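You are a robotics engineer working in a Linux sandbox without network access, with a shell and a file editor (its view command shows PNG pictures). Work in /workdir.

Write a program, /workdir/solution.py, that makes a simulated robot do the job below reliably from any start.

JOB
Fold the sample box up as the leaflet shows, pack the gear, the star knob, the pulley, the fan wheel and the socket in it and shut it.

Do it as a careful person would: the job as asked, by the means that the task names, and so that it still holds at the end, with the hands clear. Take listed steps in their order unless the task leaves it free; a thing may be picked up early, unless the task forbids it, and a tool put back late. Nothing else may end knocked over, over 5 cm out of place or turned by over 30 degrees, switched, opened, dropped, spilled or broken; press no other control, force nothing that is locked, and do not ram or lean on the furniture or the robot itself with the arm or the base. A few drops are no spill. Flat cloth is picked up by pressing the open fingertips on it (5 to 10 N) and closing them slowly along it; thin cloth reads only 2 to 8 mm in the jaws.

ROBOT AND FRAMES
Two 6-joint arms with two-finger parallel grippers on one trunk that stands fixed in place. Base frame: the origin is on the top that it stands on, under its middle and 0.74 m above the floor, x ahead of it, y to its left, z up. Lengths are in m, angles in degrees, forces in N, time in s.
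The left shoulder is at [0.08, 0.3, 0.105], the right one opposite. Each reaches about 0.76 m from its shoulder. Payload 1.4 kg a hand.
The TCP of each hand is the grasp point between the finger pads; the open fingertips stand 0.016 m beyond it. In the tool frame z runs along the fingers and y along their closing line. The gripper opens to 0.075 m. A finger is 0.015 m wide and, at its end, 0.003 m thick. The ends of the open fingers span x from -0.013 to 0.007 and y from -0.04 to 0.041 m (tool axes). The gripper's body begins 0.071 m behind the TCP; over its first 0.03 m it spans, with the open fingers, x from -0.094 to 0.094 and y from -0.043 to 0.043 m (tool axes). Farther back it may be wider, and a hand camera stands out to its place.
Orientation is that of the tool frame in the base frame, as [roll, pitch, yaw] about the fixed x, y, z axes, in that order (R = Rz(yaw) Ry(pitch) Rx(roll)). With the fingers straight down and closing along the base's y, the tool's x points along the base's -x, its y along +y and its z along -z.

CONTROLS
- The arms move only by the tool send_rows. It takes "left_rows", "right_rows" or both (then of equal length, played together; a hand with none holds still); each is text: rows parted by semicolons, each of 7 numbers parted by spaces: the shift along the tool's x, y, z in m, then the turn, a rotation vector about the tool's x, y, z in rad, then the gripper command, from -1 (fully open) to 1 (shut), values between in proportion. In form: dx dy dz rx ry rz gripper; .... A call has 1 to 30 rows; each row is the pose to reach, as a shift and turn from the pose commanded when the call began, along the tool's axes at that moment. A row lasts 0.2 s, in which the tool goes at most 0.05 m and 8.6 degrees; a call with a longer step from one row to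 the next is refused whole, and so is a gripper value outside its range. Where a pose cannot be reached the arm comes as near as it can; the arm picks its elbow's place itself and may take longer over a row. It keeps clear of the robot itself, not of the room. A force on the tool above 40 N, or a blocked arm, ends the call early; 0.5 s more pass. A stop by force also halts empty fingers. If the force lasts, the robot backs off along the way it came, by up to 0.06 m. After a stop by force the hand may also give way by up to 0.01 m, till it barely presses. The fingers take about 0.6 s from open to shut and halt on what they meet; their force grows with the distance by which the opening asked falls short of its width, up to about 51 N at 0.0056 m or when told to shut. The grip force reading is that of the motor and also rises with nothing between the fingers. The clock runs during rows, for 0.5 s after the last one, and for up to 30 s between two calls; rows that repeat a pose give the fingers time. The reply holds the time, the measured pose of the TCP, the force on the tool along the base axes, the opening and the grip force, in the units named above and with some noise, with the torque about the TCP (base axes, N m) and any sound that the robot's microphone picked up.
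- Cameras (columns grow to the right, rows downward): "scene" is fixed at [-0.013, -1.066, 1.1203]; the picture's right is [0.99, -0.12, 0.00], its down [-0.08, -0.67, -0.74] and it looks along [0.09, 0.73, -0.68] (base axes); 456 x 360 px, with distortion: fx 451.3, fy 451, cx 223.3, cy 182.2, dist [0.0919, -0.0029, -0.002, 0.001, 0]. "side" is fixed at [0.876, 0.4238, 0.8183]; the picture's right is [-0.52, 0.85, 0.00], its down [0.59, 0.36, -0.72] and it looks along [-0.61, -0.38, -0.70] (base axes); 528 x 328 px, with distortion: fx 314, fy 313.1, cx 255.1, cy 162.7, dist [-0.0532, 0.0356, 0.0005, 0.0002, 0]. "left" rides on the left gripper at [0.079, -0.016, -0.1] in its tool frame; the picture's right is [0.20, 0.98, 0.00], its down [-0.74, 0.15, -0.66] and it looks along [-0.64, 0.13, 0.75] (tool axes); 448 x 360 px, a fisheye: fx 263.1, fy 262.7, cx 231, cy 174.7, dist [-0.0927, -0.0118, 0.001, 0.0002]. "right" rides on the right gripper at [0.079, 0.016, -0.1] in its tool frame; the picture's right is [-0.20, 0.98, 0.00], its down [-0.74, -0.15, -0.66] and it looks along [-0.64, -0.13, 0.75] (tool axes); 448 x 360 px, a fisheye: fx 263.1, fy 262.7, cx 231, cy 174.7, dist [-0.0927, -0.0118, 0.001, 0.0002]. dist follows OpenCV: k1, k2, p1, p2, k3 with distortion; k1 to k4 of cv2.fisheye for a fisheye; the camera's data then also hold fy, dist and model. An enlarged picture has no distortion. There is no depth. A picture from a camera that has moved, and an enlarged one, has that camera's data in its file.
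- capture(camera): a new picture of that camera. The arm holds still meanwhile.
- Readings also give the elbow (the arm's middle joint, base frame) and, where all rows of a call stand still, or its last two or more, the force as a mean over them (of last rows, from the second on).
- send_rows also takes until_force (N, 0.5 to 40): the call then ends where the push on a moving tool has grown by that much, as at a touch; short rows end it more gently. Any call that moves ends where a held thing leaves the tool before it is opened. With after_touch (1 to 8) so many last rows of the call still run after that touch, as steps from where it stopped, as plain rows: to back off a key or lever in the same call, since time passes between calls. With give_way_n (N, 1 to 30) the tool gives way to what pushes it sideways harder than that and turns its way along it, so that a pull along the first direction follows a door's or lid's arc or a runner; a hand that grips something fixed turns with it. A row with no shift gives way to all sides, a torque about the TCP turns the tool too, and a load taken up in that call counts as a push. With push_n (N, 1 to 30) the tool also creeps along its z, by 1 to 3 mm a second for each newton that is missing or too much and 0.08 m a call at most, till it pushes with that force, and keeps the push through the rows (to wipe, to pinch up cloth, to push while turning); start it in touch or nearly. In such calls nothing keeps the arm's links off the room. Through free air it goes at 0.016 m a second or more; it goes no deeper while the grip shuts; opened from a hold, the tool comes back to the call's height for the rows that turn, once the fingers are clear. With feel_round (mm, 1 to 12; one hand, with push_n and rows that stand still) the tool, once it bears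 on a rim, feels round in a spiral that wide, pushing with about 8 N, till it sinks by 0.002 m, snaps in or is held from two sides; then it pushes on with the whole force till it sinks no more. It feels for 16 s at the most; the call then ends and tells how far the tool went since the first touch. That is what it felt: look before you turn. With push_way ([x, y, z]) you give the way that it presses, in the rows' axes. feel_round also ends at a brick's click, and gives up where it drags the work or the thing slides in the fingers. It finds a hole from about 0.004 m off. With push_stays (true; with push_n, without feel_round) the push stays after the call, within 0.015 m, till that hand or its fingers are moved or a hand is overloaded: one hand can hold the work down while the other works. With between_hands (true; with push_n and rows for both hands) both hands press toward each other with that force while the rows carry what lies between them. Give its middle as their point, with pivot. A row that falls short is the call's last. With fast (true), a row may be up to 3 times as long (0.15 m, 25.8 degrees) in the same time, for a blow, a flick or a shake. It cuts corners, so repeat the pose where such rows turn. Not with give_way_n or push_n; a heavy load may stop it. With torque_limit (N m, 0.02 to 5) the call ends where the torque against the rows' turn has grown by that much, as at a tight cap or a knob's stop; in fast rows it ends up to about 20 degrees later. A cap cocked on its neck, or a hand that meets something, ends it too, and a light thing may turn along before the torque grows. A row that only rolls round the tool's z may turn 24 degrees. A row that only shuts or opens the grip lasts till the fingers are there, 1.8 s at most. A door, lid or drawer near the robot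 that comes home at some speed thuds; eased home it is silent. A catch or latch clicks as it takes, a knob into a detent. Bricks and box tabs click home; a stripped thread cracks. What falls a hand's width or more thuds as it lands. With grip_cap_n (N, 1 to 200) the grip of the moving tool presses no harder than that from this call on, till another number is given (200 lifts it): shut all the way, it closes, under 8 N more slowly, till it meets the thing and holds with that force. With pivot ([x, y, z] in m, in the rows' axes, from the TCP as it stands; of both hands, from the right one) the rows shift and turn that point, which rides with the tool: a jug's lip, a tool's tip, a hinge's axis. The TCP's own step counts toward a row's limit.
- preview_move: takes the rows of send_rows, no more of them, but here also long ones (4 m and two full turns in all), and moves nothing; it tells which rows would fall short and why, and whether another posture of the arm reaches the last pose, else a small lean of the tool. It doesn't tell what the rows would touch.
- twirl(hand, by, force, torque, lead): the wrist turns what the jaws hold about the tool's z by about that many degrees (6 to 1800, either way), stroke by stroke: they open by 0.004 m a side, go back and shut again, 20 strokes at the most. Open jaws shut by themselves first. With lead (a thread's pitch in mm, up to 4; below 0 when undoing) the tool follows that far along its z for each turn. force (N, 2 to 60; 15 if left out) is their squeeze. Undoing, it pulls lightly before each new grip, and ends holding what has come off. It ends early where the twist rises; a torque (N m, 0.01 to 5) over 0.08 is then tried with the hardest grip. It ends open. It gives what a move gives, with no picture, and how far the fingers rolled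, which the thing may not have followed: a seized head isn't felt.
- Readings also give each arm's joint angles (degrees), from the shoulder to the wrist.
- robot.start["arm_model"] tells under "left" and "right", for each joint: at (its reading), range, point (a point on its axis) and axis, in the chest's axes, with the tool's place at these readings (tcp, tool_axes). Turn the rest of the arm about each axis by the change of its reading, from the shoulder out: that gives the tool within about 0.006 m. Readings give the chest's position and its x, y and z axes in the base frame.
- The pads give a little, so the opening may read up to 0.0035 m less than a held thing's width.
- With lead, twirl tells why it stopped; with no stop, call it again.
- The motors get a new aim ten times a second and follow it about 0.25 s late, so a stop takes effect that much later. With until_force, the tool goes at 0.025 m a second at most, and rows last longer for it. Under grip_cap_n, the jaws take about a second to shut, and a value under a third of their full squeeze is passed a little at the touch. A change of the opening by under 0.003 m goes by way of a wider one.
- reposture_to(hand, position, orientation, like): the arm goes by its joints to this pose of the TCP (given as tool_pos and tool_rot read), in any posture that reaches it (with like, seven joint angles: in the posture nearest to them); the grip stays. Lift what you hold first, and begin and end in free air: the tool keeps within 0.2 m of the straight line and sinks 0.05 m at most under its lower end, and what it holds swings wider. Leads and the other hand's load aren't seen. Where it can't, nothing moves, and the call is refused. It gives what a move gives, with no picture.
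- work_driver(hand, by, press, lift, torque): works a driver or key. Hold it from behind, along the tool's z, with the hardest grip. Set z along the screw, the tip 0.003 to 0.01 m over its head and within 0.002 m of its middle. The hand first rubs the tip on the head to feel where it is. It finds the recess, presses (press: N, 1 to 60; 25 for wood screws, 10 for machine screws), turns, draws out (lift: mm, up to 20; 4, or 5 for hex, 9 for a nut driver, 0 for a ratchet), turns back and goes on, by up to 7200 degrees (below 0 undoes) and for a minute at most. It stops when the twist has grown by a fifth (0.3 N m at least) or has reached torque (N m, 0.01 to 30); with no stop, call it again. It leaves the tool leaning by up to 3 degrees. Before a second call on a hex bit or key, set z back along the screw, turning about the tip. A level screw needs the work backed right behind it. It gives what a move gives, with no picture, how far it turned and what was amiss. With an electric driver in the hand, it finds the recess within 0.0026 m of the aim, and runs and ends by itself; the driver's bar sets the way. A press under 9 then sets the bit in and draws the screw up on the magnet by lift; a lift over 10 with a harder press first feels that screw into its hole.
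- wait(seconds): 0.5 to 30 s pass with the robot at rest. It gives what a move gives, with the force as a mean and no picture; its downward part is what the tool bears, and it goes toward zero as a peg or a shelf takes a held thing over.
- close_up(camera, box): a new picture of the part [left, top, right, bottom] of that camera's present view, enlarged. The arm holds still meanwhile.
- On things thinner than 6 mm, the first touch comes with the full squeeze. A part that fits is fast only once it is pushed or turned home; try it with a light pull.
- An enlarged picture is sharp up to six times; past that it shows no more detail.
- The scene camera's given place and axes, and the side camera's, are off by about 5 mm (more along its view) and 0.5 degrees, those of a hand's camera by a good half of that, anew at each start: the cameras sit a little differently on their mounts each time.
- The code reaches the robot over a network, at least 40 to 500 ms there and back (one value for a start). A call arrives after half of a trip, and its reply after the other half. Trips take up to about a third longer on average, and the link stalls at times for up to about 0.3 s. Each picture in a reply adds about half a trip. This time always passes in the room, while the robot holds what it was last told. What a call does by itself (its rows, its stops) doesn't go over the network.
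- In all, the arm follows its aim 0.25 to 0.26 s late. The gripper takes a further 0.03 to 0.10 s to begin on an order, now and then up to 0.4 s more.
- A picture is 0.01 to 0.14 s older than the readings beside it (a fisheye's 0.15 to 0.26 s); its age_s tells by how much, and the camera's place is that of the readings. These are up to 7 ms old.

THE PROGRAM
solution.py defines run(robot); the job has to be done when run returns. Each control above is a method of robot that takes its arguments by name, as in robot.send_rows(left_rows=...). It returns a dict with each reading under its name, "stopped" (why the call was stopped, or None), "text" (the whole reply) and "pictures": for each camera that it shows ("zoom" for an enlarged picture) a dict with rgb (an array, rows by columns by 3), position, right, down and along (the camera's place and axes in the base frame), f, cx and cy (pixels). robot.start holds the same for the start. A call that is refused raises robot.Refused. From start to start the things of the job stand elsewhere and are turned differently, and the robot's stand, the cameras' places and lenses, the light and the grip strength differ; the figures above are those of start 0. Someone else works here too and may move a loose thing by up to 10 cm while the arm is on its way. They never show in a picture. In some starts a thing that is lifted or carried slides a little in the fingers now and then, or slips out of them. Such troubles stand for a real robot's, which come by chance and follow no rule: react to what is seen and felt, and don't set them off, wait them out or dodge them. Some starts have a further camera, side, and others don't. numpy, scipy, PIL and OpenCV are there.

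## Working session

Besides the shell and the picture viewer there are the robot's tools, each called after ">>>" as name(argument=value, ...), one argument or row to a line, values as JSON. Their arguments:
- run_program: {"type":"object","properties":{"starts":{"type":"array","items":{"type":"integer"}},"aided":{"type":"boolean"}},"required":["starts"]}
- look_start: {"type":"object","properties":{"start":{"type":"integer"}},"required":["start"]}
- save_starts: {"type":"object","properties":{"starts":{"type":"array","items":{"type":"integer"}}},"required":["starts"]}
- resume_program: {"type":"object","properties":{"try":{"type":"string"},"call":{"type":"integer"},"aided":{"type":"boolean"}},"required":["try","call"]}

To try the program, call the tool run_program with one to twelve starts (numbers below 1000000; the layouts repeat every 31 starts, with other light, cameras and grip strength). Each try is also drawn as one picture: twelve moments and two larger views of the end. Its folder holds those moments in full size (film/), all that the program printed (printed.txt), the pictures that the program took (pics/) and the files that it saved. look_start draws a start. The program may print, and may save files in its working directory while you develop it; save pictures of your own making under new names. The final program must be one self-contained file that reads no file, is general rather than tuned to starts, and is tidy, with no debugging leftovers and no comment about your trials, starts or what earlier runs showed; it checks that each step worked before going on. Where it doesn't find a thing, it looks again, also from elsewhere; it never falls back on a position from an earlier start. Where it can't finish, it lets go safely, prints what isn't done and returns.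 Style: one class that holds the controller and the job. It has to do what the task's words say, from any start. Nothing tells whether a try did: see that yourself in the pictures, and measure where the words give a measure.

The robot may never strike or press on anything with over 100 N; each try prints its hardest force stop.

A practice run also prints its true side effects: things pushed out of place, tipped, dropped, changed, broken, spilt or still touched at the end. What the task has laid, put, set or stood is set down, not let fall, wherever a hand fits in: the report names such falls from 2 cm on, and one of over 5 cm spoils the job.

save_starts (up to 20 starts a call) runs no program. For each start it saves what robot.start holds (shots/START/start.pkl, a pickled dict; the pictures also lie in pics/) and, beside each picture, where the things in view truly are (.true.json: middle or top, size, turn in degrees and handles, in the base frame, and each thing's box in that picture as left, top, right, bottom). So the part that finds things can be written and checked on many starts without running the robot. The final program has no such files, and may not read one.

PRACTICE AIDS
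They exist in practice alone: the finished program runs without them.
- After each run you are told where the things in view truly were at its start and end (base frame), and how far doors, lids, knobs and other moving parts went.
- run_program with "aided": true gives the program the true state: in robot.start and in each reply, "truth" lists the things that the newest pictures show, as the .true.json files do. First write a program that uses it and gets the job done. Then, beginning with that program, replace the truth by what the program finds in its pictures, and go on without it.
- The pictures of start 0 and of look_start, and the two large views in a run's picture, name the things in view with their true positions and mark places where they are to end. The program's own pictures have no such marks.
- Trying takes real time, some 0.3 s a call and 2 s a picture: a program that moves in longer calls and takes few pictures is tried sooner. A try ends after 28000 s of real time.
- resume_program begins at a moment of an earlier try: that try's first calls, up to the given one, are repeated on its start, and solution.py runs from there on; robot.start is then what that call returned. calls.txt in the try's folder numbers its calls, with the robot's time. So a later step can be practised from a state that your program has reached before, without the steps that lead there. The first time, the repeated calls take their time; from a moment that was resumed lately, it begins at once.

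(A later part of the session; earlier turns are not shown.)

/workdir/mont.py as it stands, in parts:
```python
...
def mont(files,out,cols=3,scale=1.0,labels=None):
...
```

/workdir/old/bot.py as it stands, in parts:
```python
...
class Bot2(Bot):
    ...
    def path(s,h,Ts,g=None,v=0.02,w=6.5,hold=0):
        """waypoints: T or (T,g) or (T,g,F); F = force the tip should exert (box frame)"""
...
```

```bash
cd /workdir; cat mont.py; for s in 108 16 17 6; do grep -v "station.*does" runs/056_start$s/dev.txt | cut -c1-200 | sed -n '/raise the front wall t/,/roll the inner wall home t/p' | grep -v "press\|eased\|look\|holder"; done; ls runs/056_start0/pics | sed -n '125,150p'
```

```text
import cv2,numpy as np,sys
def mont(files,out,cols=3,scale=1.0,labels=None):
    ims=[]
    for i,f in enumerate(files):
        im=cv2.imread(f) if isinstance(f,str) else f
        if im is None: im=np.zeros((100,100,3),np.uint8)
        im=cv2.resize(im,None,fx=scale,fy=scale,interpolation=cv2.INTER_CUBIC if scale>1 else cv2.INTER_AREA)
        if labels: cv2.putText(im,str(labels[i]),(4,16),0,0.55,(0,255,255),1,cv2.LINE_AA)
        ims.append(im)
    h=max(i.shape[0] for i in ims);w=max(i.shape[1] for i in ims)
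    rows=(len(ims)+cols-1)//cols
    o=np.zeros((rows*h,cols*w,3),np.uint8)
    for k,i in enumerate(ims): o[k//cols*h:k//cols*h+i.shape[0],k%cols*w:k%cols*w+i.shape[1]]=i
    cv2.imwrite(out,o)
if __name__=='__main__':
    import os
    mont(sys.argv[4:],sys.argv[1],int(sys.argv[2]),float(sys.argv[3]),[os.path.basename(f) for f in sys.argv[4:]])
== MARK 210 raise the front wall t=324 cpu=22
  plan ls rs lfe rfe fw wt iw m0.80: r (-1, 30, 0) | l stay [-0.9 51]
217 upright r at [0.4 -70 52] lag [-0.4 -2.2 -1.0] F [0.5 -0.2 2.1] w 33.3 fw=86 lfe=99 rfe=96 rs=79 wt=60
219 roll r at [0.5 -67 50] lag [-0.5 -3.5 -1.5] F [0.7 -2.2 2.3] w 33.3 fw=88 iw=4 lfe=104 rfe=101 rs=82 wt=68
221 roll r at [0.8 -65 46] lag [-0.8 -5.0 -2.5] F [-3.3 -0.6 6.9] w 33.3 fw=91 iw=7 lfe=107 rfe=106 rs=86 wt=77
223 roll r at [0.9 -66 43] lag [-0.9 -4.1 -2.2] F [-2.3 0.0 7.2] w 32.9 lfe=102 rfe=102 rs=91 wt=91
225 roll r at [0.9 -67 40] lag [-0.9 -4.0 -4.3] F [-3.8 0.5 14.0] w 32.9 iw=13 lfe=93 rfe=99 wt=93
227 roll r at [0.5 -66 37] lag [-0.5 -3.8 -5.9] F [-1.6 -1.3 19.0] w 32.9 iw=22
229 roll r at [0.6 -61 27] lag [-0.6 -6.7 -0.3] F [-1.0 -0.3 6.5] w 33.0 moved [-2.4 0.7] -0 iw=29 lfe=90 rfe=91 wt=98
231 down r at [1.2 -62 9.6] lag [-1.2 -0.8 -1.1] F [0.7 0.3 3.1] w 32.9 moved [-2.4 0.7] -0 fw=89 iw=50 rfe=89 wt=96
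233 shut r at [1.3 -72 10.0] lag [-1.3 0.3 -1.4] F [-2.7 -0.1 2.9] w 8.5 iw=107 rs=88 wt=72
  >> 236 heard: click, click
237 dragged r at [0.2 -72 2.3] lag [-0.2 0.5 4.2] F [-2.1 -0.0 14.4] w 9.0 iw=100 wt=80
== MARK 246 roll the inner wall home t=360 cpu=23
== MARK 249 raise the front wall t=371 cpu=28
  plan ls rs lfe rfe fw wt iw m0.80: r (-1, 30, 0) | l stay [0.3 49]
255 upright r at [0.5 -71 52] lag [-0.5 -1.3 -0.9] F [1.4 -6.3 2.1] w 33.1 fw=85 lfe=96 rfe=103 wt=58
257 roll r at [0.8 -68 51] lag [-0.8 -2.9 -3.0] F [2.5 -3.3 3.5] w 33.1 fw=89 iw=4 lfe=102 rfe=109 rs=76 wt=63
259 roll r at [0.9 -66 46] lag [-0.9 -4.0 -2.6] F [-4.0 0.4 3.1] w 33.1 iw=7 rfe=106 rs=85 wt=75
261 roll r at [1.0 -67 42] lag [-1.0 -3.2 -1.2] F [4.3 -1.4 4.3] w 33.1 iw=9 lfe=94 rfe=91 rs=89 wt=93
263 roll r at [1.1 -68 37] lag [-1.1 -2.7 -1.3] F [-2.1 0.6 6.1] w 33.0 iw=16 lfe=91 wt=98
265 roll r at [1.0 -68 33] lag [-1.0 -2.3 -1.9] F [0.9 -1.1 8.5] w 33.0 iw=25 rfe=89
267 roll r at [0.9 -64 28] lag [-0.9 -3.9 -1.4] F [0.0 0.1 7.4] w 33.0 iw=30
269 down r at [1.6 -62 11.6] lag [-1.6 -0.8 -3.0] F [0.1 -0.1 4.4] w 33.4 iw=46 lfe=89 ls=90
271 shut r at [1.7 -73 11.3] lag [-1.7 1.7 -2.7] F [-1.6 0.1 6.2] w 8.9 iw=108 wt=71
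275 dragged r at [-0.2 -73 7.4] lag [0.2 1.8 -0.8] F [-1.8 0.3 24] w 8.9 
280 shut r at [-0.1 -73 11.4] lag [0.1 1.6 -2.9] F [4.9 -1.0 6.8] w 8.7 iw=103 wt=76
  >> 283 heard: click, click
284 dragged r at [-1.0 -73 1.7] lag [1.0 1.7 4.8] F [-1.0 -0.7 8.5] w 9.2 iw=97 wt=82
== MARK 293 roll the inner wall home t=415 cpu=29
== MARK 208 raise the front wall t=339 cpu=21
  plan ls rs lfe rfe fw wt iw m0.90: r (-1, 15, 0) | l stay [-0.4 49]
216 upright r at [-0.2 -70 51] lag [0.2 -1.2 -0.8] F [-2.6 0.7 0.5] w 33.1 fw=84 lfe=96 rfe=98 wt=62
218 roll r at [0.3 -66 49] lag [-0.3 -3.4 -1.9] F [2.1 -2.4 3.4] w 33.1 fw=88 iw=3 lfe=102 rfe=104 rs=80 wt=68
220 roll r at [0.5 -66 44] lag [-0.5 -3.7 -1.2] F [2.5 -1.2 3.1] w 33.1 fw=90 iw=6 rfe=102 rs=87 wt=82
222 roll r at [0.4 -67 40] lag [-0.4 -2.9 -0.3] F [-1.2 -0.2 3.2] w 32.9 iw=8 lfe=92 rfe=92 rs=90 wt=96
224 roll r at [0.4 -68 36] lag [-0.4 -3.0 -1.1] F [1.6 -0.2 8.3] w 33.1 iw=18 wt=98
226 roll r at [0.1 -67 32] lag [-0.1 -2.6 -1.6] F [-0.5 -0.1 9.1] w 33.0 iw=26 lfe=90 rfe=90
228 roll r at [-0.4 -63 27] lag [0.4 -4.6 -0.9] F [0.6 0.1 7.0] w 33.0 moved [-2.6 0.4] 0 iw=30
230 down r at [-0.8 -62 10.6] lag [0.8 -0.6 -2.8] F [-0.5 0.5 4.8] w 33.0 moved [-2.7 0.2] 0 iw=46
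232 shut r at [-0.4 -73 10.6] lag [0.4 1.3 -2.8] F [-2.9 -0.7 4.2] w 8.5 moved [-2.7 0.2] 0 iw=108 rs=88 wt=72
236 dragged r at [-2.2 -72 7.4] lag [2.2 0.8 -1.7] F [-2.1 -0.2 26] w 8.5 moved [-2.6 0.0] 0 
241 shut r at [-0.5 -74 9.4] lag [0.5 2.0 -1.6] F [3.7 -0.3 5.3] w 8.4 moved [-2.6 0.0] 0 iw=103 wt=77
  >> 244 heard: click, click
245 dragged r at [-0.9 -73 2.6] lag [0.9 1.2 3.2] F [-0.4 -0.9 9.3] w 9.4 moved [-2.6 0.0] 0 iw=98 wt=81
== MARK 254 roll the inner wall home t=387 cpu=22
== MARK 203 raise the front wall t=371 cpu=20
  plan ls rs lfe rfe fw wt iw m0.80: r (-1, 30, 0) | l stay [-0.5 51]
211 upright r at [-0.5 -71 51] lag [0.5 -1.3 -0.1] F [-2.1 0.3 -0.3] w 32.8 fw=84 lfe=95 rfe=93 wt=62
213 roll r at [-0.1 -67 49] lag [0.1 -3.2 -1.3] F [2.0 -3.1 2.1] w 33.1 fw=87 iw=5 lfe=101 rfe=99 wt=70
215 roll r at [0.2 -66 45] lag [-0.2 -3.8 -1.3] F [1.1 -0.9 3.8] w 33.1 fw=89 iw=7 rs=87 wt=83
217 roll r at [0.3 -67 40] lag [-0.3 -3.3 0.2] F [1.3 -0.5 4.4] w 33.0 iw=9 lfe=93 rfe=92 rs=90 wt=96
219 roll r at [0.1 -67 37] lag [-0.1 -3.2 -1.3] F [-3.0 -0.2 7.6] w 33.2 iw=18 wt=98
221 roll r at [0.1 -65 32] lag [-0.1 -4.9 -0.6] F [-0.4 0.2 7.8] w 32.8 iw=25 lfe=90 rfe=90
223 roll r at [0.1 -61 27] lag [-0.1 -6.7 -0.0] F [1.5 -0.8 6.6] w 32.8 iw=30
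225 down r at [0.6 -61 11.6] lag [-0.6 -1.1 -3.0] F [-0.3 0.9 5.0] w 33.1 iw=46
227 shut r at [0.9 -73 11.1] lag [-0.9 1.0 -2.5] F [-6.8 0.7 1.3] w 8.8 iw=106 rs=88 wt=73
  >> 230 heard: click, click
231 dragged r at [0.0 -73 2.2] lag [-0.0 1.2 4.3] F [-1.1 -0.1 12.1] w 9.3 iw=99 wt=80
== MARK 240 roll the inner wall home t=415 cpu=21
170_zoom.json
170_zoom.png
171_left.json
171_left.png
173_zoom.json
173_zoom.png
174_zoom.json
174_zoom.png
175_left.json
175_left.png
179_zoom.json
179_zoom.png
180_zoom.json
180_zoom.png
181_right.json
181_right.png
185_zoom.json
185_zoom.png
189_zoom.json
189_zoom.png
190_zoom.json
190_zoom.png
191_right.json
191_right.png
195_zoom.json
195_zoom.png
```

```bash
cd /workdir; ls runs/056_start0/pics | grep -E "^2(5|6)[0-9]_.*png" | tr '\n' ' '; python3 mont.py /tmp/a.png 3 0.9 runs/056_start0/pics/{254,258,260,262,264,266}_zoom.png
```

```text
250_zoom.png 251_zoom.png 252_left.png 253_right.png 256_zoom.png 257_zoom.png 258_right.png 262_zoom.png 264_zoom.png 265_zoom.png 266_right.png 268_zoom.png 269_zoom.png [ WARN:0@0.008] global loadsave.cpp:275 findDecoder imread_('runs/056_start0/pics/254_zoom.png'): can't open/read file: check file path/integrity
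[ WARN:0@0.009] global loadsave.cpp:275 findDecoder imread_('runs/056_start0/pics/258_zoom.png'): can't open/read file: check file path/integrity
[ WARN:0@0.009] global loadsave.cpp:275 findDecoder imread_('runs/056_start0/pics/260_zoom.png'): can't open/read file: check file path/integrity
[ WARN:0@0.023] global loadsave.cpp:275 findDecoder imread_('runs/056_start0/pics/266_zoom.png'): can't open/read file: check file path/integrity
```

View /tmp/a.png

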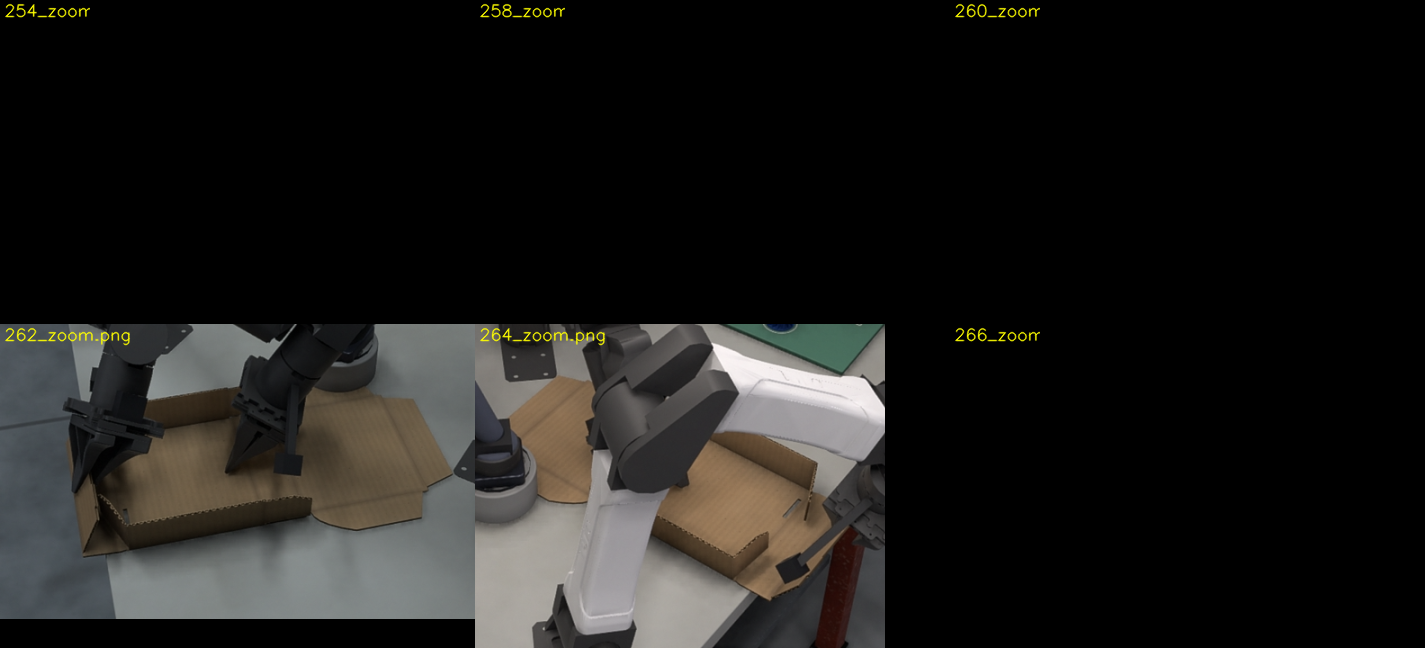

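```bash
cd /workdir; cat > pic.py <<'E'
import sys,glob,pickle,os,cv2
from mont import mont
def picmap(run):
    run=glob.glob(f'/workdir/runs/{run}*')[0] if not run.startswith('/') else run
    L=pickle.load(open(run+'/log.pkl','rb'))['calls'];ns=[l['n'] for l in L if l['control'] in('capture','close_up')]
    fs=sorted(f for f in glob.glob(run+'/pics/*.png') if not os.path.basename(f).startswith('000'));fs.sort(key=lambda f:int(os.path.basename(f).split('_')[0]))
    if len(fs)!=len(ns): print('count differs',len(fs),len(ns))
    return dict(zip(ns,fs))
if __name__=='__main__':
    m=picmap('/workdir/runs/'+sys.argv[1]);ns=[int(n) for n in sys.argv[4:]]
    ns=[max(k for k in m if k<=n) for n in ns]
    mont([m[n] for n in ns],'/tmp/a.png',int(sys.argv[2]),float(sys.argv[3]),[f'{n} {os.path.basename(m[n])}' for n in ns])
E
python3 pic.py 056_start0 3 0.9 254 258 260 262 264 266
```

```text
(no output)
```

View /tmp/a.png

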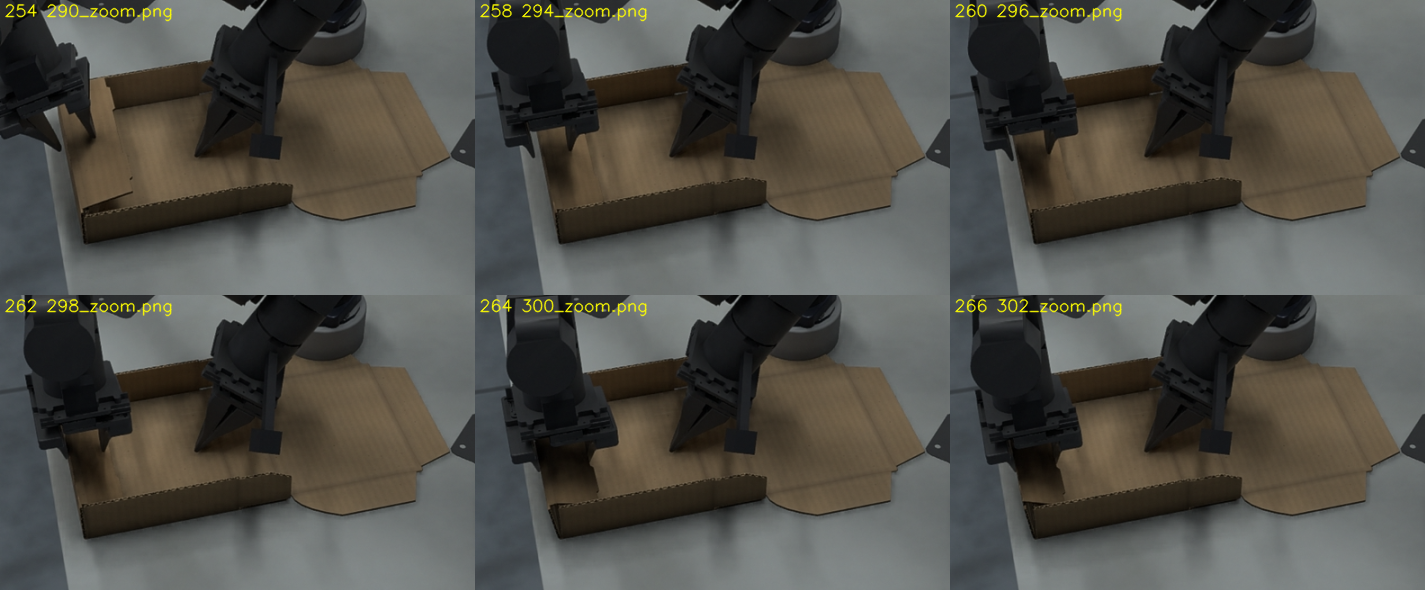

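```bash
cd /workdir; grep -v "station.*does" runs/056_start30/dev.txt | cut -c1-190 | sed -n '/roll the inner wall home t/,$p' | sed -n 1,140p
```

```text
== MARK 258 roll the inner wall home t=414 cpu=38
  plan  m0.75: r ('left side', 30, 1, -15) 
264 look ls=89 | err box [-1.0 -0.4] 0.0  share 0.81 cpu 0.1
267 pinch r at [-86 32 24] lag [-0.5 -2.2 -0.1] F [-0.2 0.2 0.3] w 2.4 
273 look moved [2.1 1.5] 1  | err box [1.0 -1.5] -0.2  share 0.81 cpu 0.1
  plan lbe m0.44: r (150, 0, 28, 0) | l (180, 30, -95) [50 140]
278 look  | err box [1.2 -1.3] -0.1  share 0.78 cpu 0.2
283 look  | err box [1.6 -1.4] -0.1  share 0.85 cpu 0.1
  holder l z -2.7 lean 29 F [-4.5 3.4 20]
285 over r at [-64 48 16.6] lag [3.8 -1.6 -0.4] F [1.3 0.3 0.4] w 0.0 lbe=153 ls=91
290 look lbe=88 | err box [1.4 -1.6] -0.1  share 0.83 cpu 0.2
== MARK 290 fold the left back ear t=484 cpu=62
  plan rbe m0.38: l (60, 0, 28, -15) | r (225, 30, -95) [-50 105]
296 look  | err box [0.9 -1.5] -0.1  share 0.78 cpu 0.1
301 look  | err box [0.6 -1.3] -0.0  share 0.87 cpu 0.1
  holder r z 3.2 lean 31 F [-0.6 -4.5 21]
303 over l at [68 42 17.1] lag [-4.6 2.3 -1.1] F [-0.3 0.0 1.8] w 0.0 rbe=156 rs=90
308 look rbe=90 | err box [0.6 -1.3] 0.1  share 0.83 cpu 0.3
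== MARK 308 fold the right back ear t=517 cpu=63
fold the back wall: no posture was found for the arms
  plan  m0.70: r ('left side', 0, 1, -30) 
315 look  | err box [0.8 -1.5] -0.1  share 0.76 cpu 0.1
318 pinch r at [-86 1.0 24] lag [-0.7 -1.0 -0.8] F [-0.2 -0.1 0.0] w 2.7 
324 look  | err box [-1.5 -1.0] 0.0  share 0.79 cpu 0.2
  plan f bw m0.40: l (52, 1, -15, -60) | r (180, 44, -50) [0.0 110]
328 look  | err box [-1.6 -1.6] 0.3  share 0.66 cpu 0.1
333 look  | err box [-1.6 -1.8] 0.0  share 0.74 cpu 0.1
  holder r z -0.8 lean 44 F [-2.5 -4.2 18.8]
336 lift l at [-60 -45 67] lag [-0.4 -1.7 -1.5] F [1.0 -0.5 -2.2] w 0.0 moved [1.4 2.2] -0 bw=30 f=30
338 lift l at [-59 6.4 123] lag [-0.7 -2.6 -3.1] F [4.6 -2.0 -2.7] w 0.0 bw=60 f=60
340 lift l at [-57 79 142] lag [-2.7 -1.6 -2.4] F [5.0 -3.6 -0.8] w 0.0 bw=91 f=91 lbe=90
345 look bw=42 f=42 lbe=87 | err box [-2.6 -1.7] -0.2  share 0.70 cpu 0.5
== MARK 345 fold the back wall t=580 cpu=73
  plan llw m0.70: r (1, 25, 28) 
351 look moved [2.5 1.5] 0  | err box [-2.8 0.8] -0.4  share 0.84 cpu 0.1
356 nip 70.1 67.0 15.0 
361 nip 68.8 53.1 6.0 
367 look moved [4.0 -0.4] 0 bw=40 f=40 llw=36 | err box [-2.8 0.3] -0.3  share 0.84 cpu 0.2
== MARK 367 lift the left lid wing t=613 cpu=73
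  plan rlw m0.70: r (-1, 0, 22) 
372 look moved [2.8 -0.3] 0  | err box [-2.7 -0.1] -0.3  share 0.78 cpu 0.1
  >> 376 stopped in row 4 (right hand): the force on the tool passed its limit at 40 N (the readings are from after the stop); the commanded pose is now the measured one
381 look moved [2.8 -0.2] 0  | err box [-2.5 -0.1] -0.1  share 0.79 cpu 0.2
lift the right lid wing: the right arm was stopped: stopped in row 4 (right hand): the force on the tool passed its limit at 40 N (the readings are from after the stop); the commanded pose i
  plan rlw m0.70: r (-1, 0, 22) 
387 look  | err box [-1.3 0.3] 0.2  share 0.86 cpu 0.2
  >> 391 stopped in row 5 (right hand): the force on the tool passed its limit at 40 N (the readings are from after the stop); the commanded pose is now the measured one
395 look moved [4.5 0.0] -0  | err box [-1.3 -0.4] 0.2  share 0.89 cpu 0.2
lift the right lid wing: the right arm was stopped: stopped in row 5 (right hand): the force on the tool passed its limit at 40 N (the readings are from after the stop); the commanded pose i
  plan rlw m0.69: r (-1, 0, 22) 
400 look  | err box [-1.2 -0.3] 0.2  share 0.88 cpu 0.1
405 nip 64.2 61.5 12.5 
410 nip 63.7 55.8 9.7 
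415 look moved [2.5 0.3] 1 bw=38 f=38 rlw=24 | err box [-1.1 -0.2] 0.0  share 0.88 cpu 0.2
== MARK 415 lift the right lid wing t=678 cpu=76
  plan lf m1.00: r (1, 0, 28) 
419 look  | err box [-0.7 -0.5] 0.1  share 0.87 cpu 0.1
424 nip 71.8 51.6 0.1 
429 nip 70.8 58.9 9.2 
434 look moved [1.6 2.7] -0 lf=27 | err box [-0.4 -1.2] 0.2 lf-3 share 0.87 cpu 0.2
== MARK 434 lift the lid flap t=706 cpu=77
  plan llw m0.75: r (-1, 2, -18, 0) | l (180, 30, -95) [40 195]
440 look  | err box [-1.0 -0.9] 0.1 lf-4 share 0.84 cpu 0.2
445 look  | err box [-0.3 -0.6] 0.1 rlw-4 lf-3 share 0.85 cpu 0.2
  holder l z -3.3 lean 29 F [-4.0 4.8 22]
454 over r at [-79 203 9.4] lag [21 0.7 3.6] F [-3.5 0.6 5.9] w 0.1 llw=113
459 look llw=65 | err box [-0.4 -1.1] 0.2 rlw-5 lf-4 share 0.84 cpu 0.2
  plan llw m0.75: r (-1, 2, -18, 0) | l stay [40 195]
463 look  | err box [-0.4 -0.7] 0.2 rlw-6 lf-3 share 0.85 cpu 0.1
  holder l z -3.4 lean 29 F [-4.8 4.9 22]
472 over r at [-78 202 10.4] lag [21 1.7 2.6] F [-4.5 0.2 8.5] w 0.1 llw=113
477 look llw=66 | err box [-0.3 -1.0] 0.2 rlw-7 lf-4 share 0.84 cpu 0.2
  plan llw m0.74: r (-1, 2, -18, 0) | l stay [40 195]
481 look  | err box [-0.4 -1.2] 0.1 rlw-8 lf-4 share 0.84 cpu 0.1
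  holder l z -3.3 lean 29 F [-3.6 4.2 21]
490 over r at [-79 203 9.6] lag [21 1.1 3.4] F [-3.7 1.0 6.4] w 0.1 llw=113
495 look llw=67 | err box [-0.4 -1.3] 0.1 rlw-9 lf-4 share 0.82 cpu 0.2
  plan llw m0.85: r (-1, 2, -18, 0) | l stay [39 195]
499 look  | err box [-0.4 -1.0] 0.1 rlw-9 lf-4 share 0.84 cpu 0.1
  holder l z -3.3 lean 29 F [-4.0 3.9 22]
508 over r at [-78 202 10.5] lag [20 2.3 2.5] F [-2.7 1.3 5.2] w 0.1 llw=114
513 look llw=67 | err box [-0.5 -0.9] 0.2 rlw-9 lf-4 share 0.84 cpu 0.3
  plan llw m0.79: r (-1, 2, -18, 22) | l stay [40 194]
517 look  | err box [-0.6 -0.9] -0.1 rlw-9 lf-4 share 0.83 cpu 0.1
  holder l z -3.2 lean 30 F [-3.1 3.6 22]
526 over r at [-79 224 9.4] lag [21 2.3 3.6] F [-4.8 0.2 6.2] w 0.1 llw=110
531 look llw=67 | err box [-0.6 -1.2] 0.1 rlw-8 lf-4 share 0.85 cpu 0.2
  plan llw m0.78: r (-1, 2, -18, -22) | l stay [40 194]
535 look  | err box [-0.3 -1.1] 0.2 rlw-8 lf-4 share 0.84 cpu 0.1
  holder l z -3.2 lean 30 F [-3.5 3.6 21]
544 over r at [-78 179 10.7] lag [20 3.3 2.3] F [-7.6 -0.2 7.0] w 0.1 llw=114
549 look llw=67 | err box [-0.3 -1.1] 0.3 rlw-8 lf-4 share 0.84 cpu 0.2
  plan llw m0.92: r (-1, 2, -18, 0) | l stay [40 194]
553 look  | err box [-0.4 -0.9] 0.2 rlw-8 lf-4 share 0.84 cpu 0.1
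  holder l z -3.1 lean 30 F [-3.4 3.3 20]
562 over r at [-78 202 9.8] lag [20 2.4 3.2] F [-5.6 1.4 6.5] w 0.1 llw=113
567 look llw=67 | err box [-0.4 -0.8] 0.3 rlw-8 lf-4 share 0.83 cpu 0.2
TROUBLE could not fold the left lid wing
end n 567 t 873 real 2963 cpu 82
```

```bash
cd /workdir; for s in 108 118 6 8 10 16 17 19; do echo == $s; grep -E "^[a-z].*: |>>|RESYNC" runs/056_start$s/dev.txt | grep -v "click" | cut -c1-170; done
```

```text
== 108
== 118
== 6
pack the socket: the left arm cannot reach
== 8
== 10
== 16
  >> 377 stopped in row 3 (left hand): the force on the tool passed its limit at 40 N (the readings are from after the stop); the commanded pose is now the measured one
lift the left lid wing: the left arm was stopped: stopped in row 3 (left hand): the force on the tool passed its limit at 40 N (the readings are from after the stop); the
  >> 397 stopped in row 4 (left hand): the force on the tool passed its limit at 40 N (the readings are from after the stop); the commanded pose is now the measured one
lift the left lid wing: the left arm was stopped: stopped in row 4 (left hand): the force on the tool passed its limit at 40 N (the readings are from after the stop); the
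  >> 410 stopped in row 5 (left hand): the force on the tool passed its limit at 40 N (the readings are from after the stop); the commanded pose is now the measured one
lift the left lid wing: the left arm was stopped: stopped in row 5 (left hand): the force on the tool passed its limit at 40 N (the readings are from after the stop); the
  >> 423 stopped in row 4 (left hand): the force on the tool passed its limit at 40 N (the readings are from after the stop); the commanded pose is now the measured one
lift the left lid wing: the left arm was stopped: stopped in row 4 (left hand): the force on the tool passed its limit at 40 N (the readings are from after the stop); the
== 17
== 19
roll the inner wall home: the inner wall is caught on the ears
```

```bash
cd /workdir; for d in runs/055_* runs/056_*; do echo "== $(basename $d)"; grep -A6 -E "plan (llw|rlw) .*\|" $d/dev.txt | grep -E "plan (llw|rlw)|over" | paste - - | sed -E 's/\|.*\]\t/ /; s/ w [0-9.]+//' | cut -c1-150 | head -3; done
```

```text
== 055_start0
== 055_start100
  plan llw m0.84: r (-1, 24, 0, 0)  443 over r at [-59 205 9.1] lag [0.7 -0.7 3.9] F [-1.2 0.9 2.8] llw=163
  plan rlw m0.73: l (-1, 24, 18, 0)  465 over l at [59 205 10.7] lag [-1.5 -0.8 2.3] F [3.5 -1.8 3.9] rlw=161
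== 055_start108
  plan llw m1.00: r (-1, 12, 0, 0)  440 over r at [-58 205 10.3] lag [0.6 -0.7 2.7] F [2.7 3.7 4.0] llw=161
  plan rlw m0.78: l (-1, 12, 18, -22)  462 over l at [59 228 10.3] lag [-1.6 -1.7 2.7] F [3.1 1.1 0.9] rlw=164
== 055_start11
  plan llw m0.11: r (-1, 12, 18, -22)  473 over r at [-68 179 9.2] lag [9.9 3.2 3.9] F [-4.2 0.5 3.9] llw=158
  plan rlw m0.73: l (-1, 24, 18, 0)  494 over l at [56 205 10.2] lag [-3.7 -1.4 4.7] F [2.2 -2.5 2.8] moved [-0.0 3.4] 0 rlw=167
== 055_start118
  plan llw m0.60: r (1, 12, 18, 22)  465 over r at [-59 225 10.1] lag [1.0 1.2 2.9] F [-2.9 1.4 2.4] llw=162
  plan rlw m0.88: l (-1, 24, 0, 0)  487 over l at [58 203 11.1] lag [-0.9 1.2 2.3] F [1.3 -3.2 3.6] rlw=156
== 055_start120
  plan llw m0.60: r (1, 12, 18, 22)  400 over r at [-59 224 10.4] lag [1.1 1.9 2.6] F [-3.9 -0.2 2.0] llw=162
  plan rlw m0.78: l (-1, 12, 18, -22)  423 over l at [61 227 10.8] lag [-3.3 -1.1 2.3] F [1.4 2.3 3.2] rlw=161
== 055_start14
  plan llw m0.83: r (1, 2, 0, -22)  410 over r at [-60 181 11.6] lag [2.4 0.8 1.4] F [-0.1 -0.7 2.9] moved [-1.9 1.9] -0 llw=157
  plan rlw m0.81: l (-1, 24, 0, -22)  434 over l at [60 226 11.0] lag [-1.9 -0.2 2.1] F [1.3 -1.6 3.3] moved [-1.9 1.6] -0 rlw=156
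== 055_start18
  plan llw m1.00: r (1, 12, 0, 0)  419 over r at [-57 203 11.8] lag [-0.8 1.3 1.2] F [-0.8 0.5 2.4] moved [-1.4 3.4] 0 llw=158
  plan rlw m0.78: l (-1, 12, 18, -22)  441 over l at [61 228 10.8] lag [-2.9 -2.0 2.2] F [2.3 -1.6 1.6] moved [-1.3 4.2] -0 rlw=162
== 055_start3
  plan llw m0.81: r (1, 24, 0, -22)  403 over r at [-58 181 11.1] lag [-0.3 0.8 1.9] F [0.6 0.8 1.9] llw=156
  plan rlw m0.78: l (-1, 12, 18, -22)  427 over l at [60 227 11.0] lag [-2.1 -0.6 2.0] F [3.0 -1.1 2.8] rlw=159
== 055_start4
  plan llw m0.60: r (1, 12, 18, 22)  408 over r at [-59 225 11.0] lag [1.1 1.2 2.0] F [-3.7 -0.5 1.5] llw=162
  plan rlw m0.78: l (-1, 12, 18, -22)  431 over l at [59 228 10.9] lag [-1.8 -1.8 2.3] F [1.1 -0.0 0.7] rlw=163
== 055_start9
  plan llw m0.16: r (-1, 12, 18, -22)  402 over r at [-61 181 11.6] lag [3.0 1.0 1.4] F [-1.7 0.0 1.5] llw=159
  plan rlw m1.00: l (-1, 12, 0, 0)  424 over l at [57 204 12.4] lag [-2.1 -0.4 1.4] F [1.7 0.4 4.6] rlw=156
== 055_start94
  plan llw m0.88: r (-1, 24, 0, 0)  411 over r at [-59 205 8.6] lag [1.3 -1.0 4.4] F [-0.6 -0.0 2.6] llw=167
  plan rlw m0.73: l (-1, 24, 18, 0)  434 over l at [60 203 11.6] lag [-2.8 0.8 1.7] F [2.4 -1.2 2.7] rlw=156
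== 056_start0
== 056_start10
  plan llw m0.68: r (1, 12, 18, 22)  433 over r at [-58 224 9.4] lag [0.4 2.3 3.6] F [-1.7 0.6 1.3] llw=164
  plan rlw m0.88: l (-1, 24, 0, 0)  455 over l at [60 205 10.4] lag [-1.7 -1.1 2.6] F [1.0 -2.8 2.8] rlw=158
== 056_start108
  plan llw m0.65: r (1, 2, 18, 22)  402 over r at [-71 225 10.8] lag [13.5 0.6 2.2] F [-4.2 1.2 7.3] llw=145
  plan rlw m0.88: l (-1, 24, 0, 0)  426 over l at [60 205 10.7] lag [-2.2 -0.7 2.3] F [3.0 2.3 3.0] rlw=158
== 056_start118
  plan llw m0.74: l (1, 12, -18, 22)  401 over l at [-58 228 9.7] lag [0.4 -2.0 3.3] F [-2.3 -0.4 1.9] llw=163
  plan rlw m0.73: l (-1, 24, 18, 0)  423 over l at [59 206 10.5] lag [-1.5 -1.8 2.5] F [3.2 -0.9 2.7] rlw=157
== 056_start13
== 056_start16
  plan llw m0.68: r (1, 2, 18, 22)  502 over r at [-67 225 10.8] lag [8.8 1.4 2.3] F [-2.8 -0.2 6.0] llw=151
  plan rlw m0.88: l (-1, 24, 0, 0)  524 over l at [63 205 7.9] lag [-4.7 -1.3 5.2] F [3.8 -1.5 4.1] rlw=164
== 056_start17
  plan llw m0.61: r (1, 12, 18, 22)  409 over r at [-59 225 10.8] lag [1.6 0.7 2.3] F [-3.1 -1.2 2.2] moved [-3.1 0.4] -0 llw=160
  plan rlw m0.73: l (-1, 24, 18, 0)  431 over l at [58 205 10.9] lag [-0.4 -1.2 2.1] F [1.1 0.3 2.3] moved [-3.1 1.7] 0 rlw=161
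== 056_start19
  plan llw m0.61: r (1, 2, 18, 22)  432 over r at [-79 226 9.9] lag [21 0.4 3.1] F [-5.1 1.4 5.4] llw=115
  plan llw m0.83: r (1, 2, 0, -22)  449 over r at [-76 181 10.2] lag [18.4 1.3 2.8] F [-2.0 -0.3 5.2] llw=126
  plan llw m0.97: r (1, 12, 0, -22)  464 over r at [-70 181 10.0] lag [12.3 0.9 3.0] F [-5.4 -0.4 4.8] llw=144
== 056_start23
== 056_start30
  plan llw m0.75: r (-1, 2, -18, 0)  454 over r at [-79 203 9.4] lag [21 0.7 3.6] F [-3.5 0.6 5.9] llw=113
  plan llw m0.75: r (-1, 2, -18, 0)  472 over r at [-78 202 10.4] lag [21 1.7 2.6] F [-4.5 0.2 8.5] llw=113
  plan llw m0.74: r (-1, 2, -18, 0)  490 over r at [-79 203 9.6] lag [21 1.1 3.4] F [-3.7 1.0 6.4] llw=113
== 056_start6
  plan llw m0.78: r (1, 2, 0, -22)  401 over r at [-75 181 11.2] lag [17.5 0.8 1.8] F [-5.1 -0.4 7.4] llw=127
  plan llw m1.00: r (1, 12, 0, 0)  415 over r at [-51 205 15.0] lag [-6.7 -0.8 -2.0] F [-0.7 0.6 4.5] llw=156
  plan rlw m0.88: l (-1, 24, 0, 0)  437 over l at [57 203 12.1] lag [-1.2 0.5 1.6] F [2.1 -3.1 2.7] moved [-0.0 2.7] 0 rlw=159
== 056_start8
  plan llw m0.67: r (1, 12, 18, 22)  397 over r at [-60 225 9.3] lag [1.7 0.6 3.8] F [-1.5 -1.0 2.7] llw=165
  plan rlw m0.88: l (-1, 24, 0, 0)  420 over l at [59 203 11.3] lag [-1.6 1.1 1.7] F [1.5 -3.1 2.4] rlw=153
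```

```bash
cd /workdir; python3 pic.py 056_start30 3 0.9 445 454 459 376 381 391; sed -n '/fold the back wall t/,/lift the left lid wing t/p' runs/056_start16/dev.txt | cut -c1-150; sed -n '/raise the front wall t/,/roll the inner wall home t/p' runs/056_start19/dev.txt | grep -v "press\|eased" | cut -c1-150 | head -20
```

```text
== MARK 367 fold the back wall t=534 cpu=40
  plan llw m1.00: l (1, 0, 28) 
373 look  | err box [-0.6 -0.0] 0.1  share 0.79 cpu 0.2
  >> 377 stopped in row 3 (left hand): the force on the tool passed its limit at 40 N (the readings are from after the stop); the commanded pose is no
382 look bw=40 f=40 | err box [-0.0 -0.5] -0.3  share 0.80 cpu 0.2
lift the left lid wing: the left arm was stopped: stopped in row 3 (left hand): the force on the tool passed its limit at 40 N (the readings are from 
384 station [371 -78] 45 does 6 merit 0.70 
  plan llw m1.00: l (1, 0, 28) 
388 look  | err box [-0.9 0.6] -0.4  share 0.80 cpu 0.1
393 nip 64.1 61.2 11.5 
  >> 397 stopped in row 4 (left hand): the force on the tool passed its limit at 40 N (the readings are from after the stop); the commanded pose is no
401 look bw=38 f=38 llw=9 | err box [-0.9 0.3] -0.4 llw-5 share 0.78 cpu 0.1
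lift the left lid wing: the left arm was stopped: stopped in row 4 (left hand): the force on the tool passed its limit at 40 N (the readings are from 
402 station [369 -80] 45 does 6 merit 0.88 
  plan llw m0.94: l (1, 0, 28) 
406 look  | err box [-1.0 0.1] -0.4 llw-4 share 0.79 cpu 0.2
  >> 410 stopped in row 5 (left hand): the force on the tool passed its limit at 40 N (the readings are from after the stop); the commanded pose is no
414 look  | err box [-0.4 1.1] -0.1 llw-4 share 0.79 cpu 0.2
lift the left lid wing: the left arm was stopped: stopped in row 5 (left hand): the force on the tool passed its limit at 40 N (the readings are from 
415 station [369 -79] 45 does 6 merit 0.94 
  plan llw m0.93: l (1, -25, 28) 
419 look  | err box [-0.3 0.5] -0.2 llw-5 share 0.77 cpu 0.1
  >> 423 stopped in row 4 (left hand): the force on the tool passed its limit at 40 N (the readings are from after the stop); the commanded pose is no
427 look  | err box [-0.4 0.7] -0.1 llw-6 share 0.79 cpu 0.1
lift the left lid wing: the left arm was stopped: stopped in row 4 (left hand): the force on the tool passed its limit at 40 N (the readings are from 
428 station [368 -80] 45 does 6 merit 0.61 
  plan llw m0.95: l (1, 25, 28) 
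432 look  | err box [-0.6 -0.0] 0.0 llw-4 share 0.79 cpu 0.2
437 nip 63.7 58.6 13.9 
442 nip 67.3 53.3 6.4 
447 look llw=29 | err box [-0.4 0.7] -0.2  share 0.77 cpu 0.2
== MARK 447 lift the left lid wing t=643 cpu=48
== MARK 207 raise the front wall t=413 cpu=20
  plan ls rs lfe rfe fw wt iw m0.80: r (-1, 30, 0) | l stay [-0.8 50]
211 look moved [-2.3 -1.1] -0 rfe=81 | err box [2.4 1.0] 0.2 lbe-3 rs+3 share 0.86 cpu 0.1
  holder l z -2.2 lean 29 F [-3.2 1.3 17.8]
215 upright r at [-0.3 -71 51] lag [0.3 -1.1 0.4] F [0.8 -0.9 0.6] w 33.2 moved [-2.4 -1.0] -0 fw=86 lfe=97 rfe=100 wt=63
217 roll r at [-0.1 -67 49] lag [0.1 -3.4 -0.9] F [-0.8 -2.8 2.3] w 33.2 moved [-2.4 -1.0] -0 fw=90 iw=4 lfe=103 rfe=107 rs=81 wt=69
219 roll r at [-0.0 -67 47] lag [0.0 -2.7 -3.5] F [-2.6 -3.5 7.7] w 33.3 moved [-2.3 -1.2] 0 iw=10 rfe=109 rs=84 wt=72
221 roll r at [0.1 -67 42] lag [-0.1 -2.7 -1.6] F [-2.9 0.2 7.4] w 33.3 moved [-2.3 -1.2] 0 lfe=97 rfe=104 rs=91 wt=91
223 roll r at [-0.2 -68 41] lag [0.2 -3.0 -5.3] F [-3.6 -1.7 17.8] w 32.8 moved [-2.3 -1.2] 0 iw=12 lfe=95
225 roll r at [-0.7 -68 39] lag [0.7 -2.5 -7.5] F [-1.5 -2.9 24] w 33.1 moved [-2.3 -1.2] 0 iw=19 rfe=101 wt=89
231 look moved [-2.3 -1.2] 0 fw=52 iw=7 lfe=83 rfe=81 rs=81 wt=54 | err box [1.8 1.2] -0.2 iw+7 wt+3 fw-5 lbe-3 share 0.75 cpu 0.3
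roll the inner wall home: the inner wall is caught on the ears
234 station [302 -14.8] 45 does 1 merit 1.00 
  plan ls rs lfe rfe fw wt iw m0.80: r (-1, 30, 0) | l (180, 30, -50) [0.0 50]
238 look ls=85 | err box [1.7 0.7] -0.0 iw+4 share 0.82 cpu 0.1
243 look  | err box [2.0 1.5] 0.2  share 0.91 cpu 0.1
  holder l z -1.3 lean 29 F [-3.4 1.3 20]
246 upright r at [-1.4 -71 51] lag [1.4 -1.1 0.4] F [-1.5 1.1 -0.1] w 33.4 fw=86 lfe=92 rfe=97 wt=59
248 roll r at [-0.9 -68 48] lag [0.9 -2.8 -0.4] F [1.8 -2.3 2.3] w 32.8 fw=89 iw=10 lfe=97 rfe=103 rs=82 wt=66
250 roll r at [-0.4 -67 44] lag [0.4 -2.7 0.1] F [2.5 -2.5 4.5] w 32.8 iw=14 rs=88 wt=80
```

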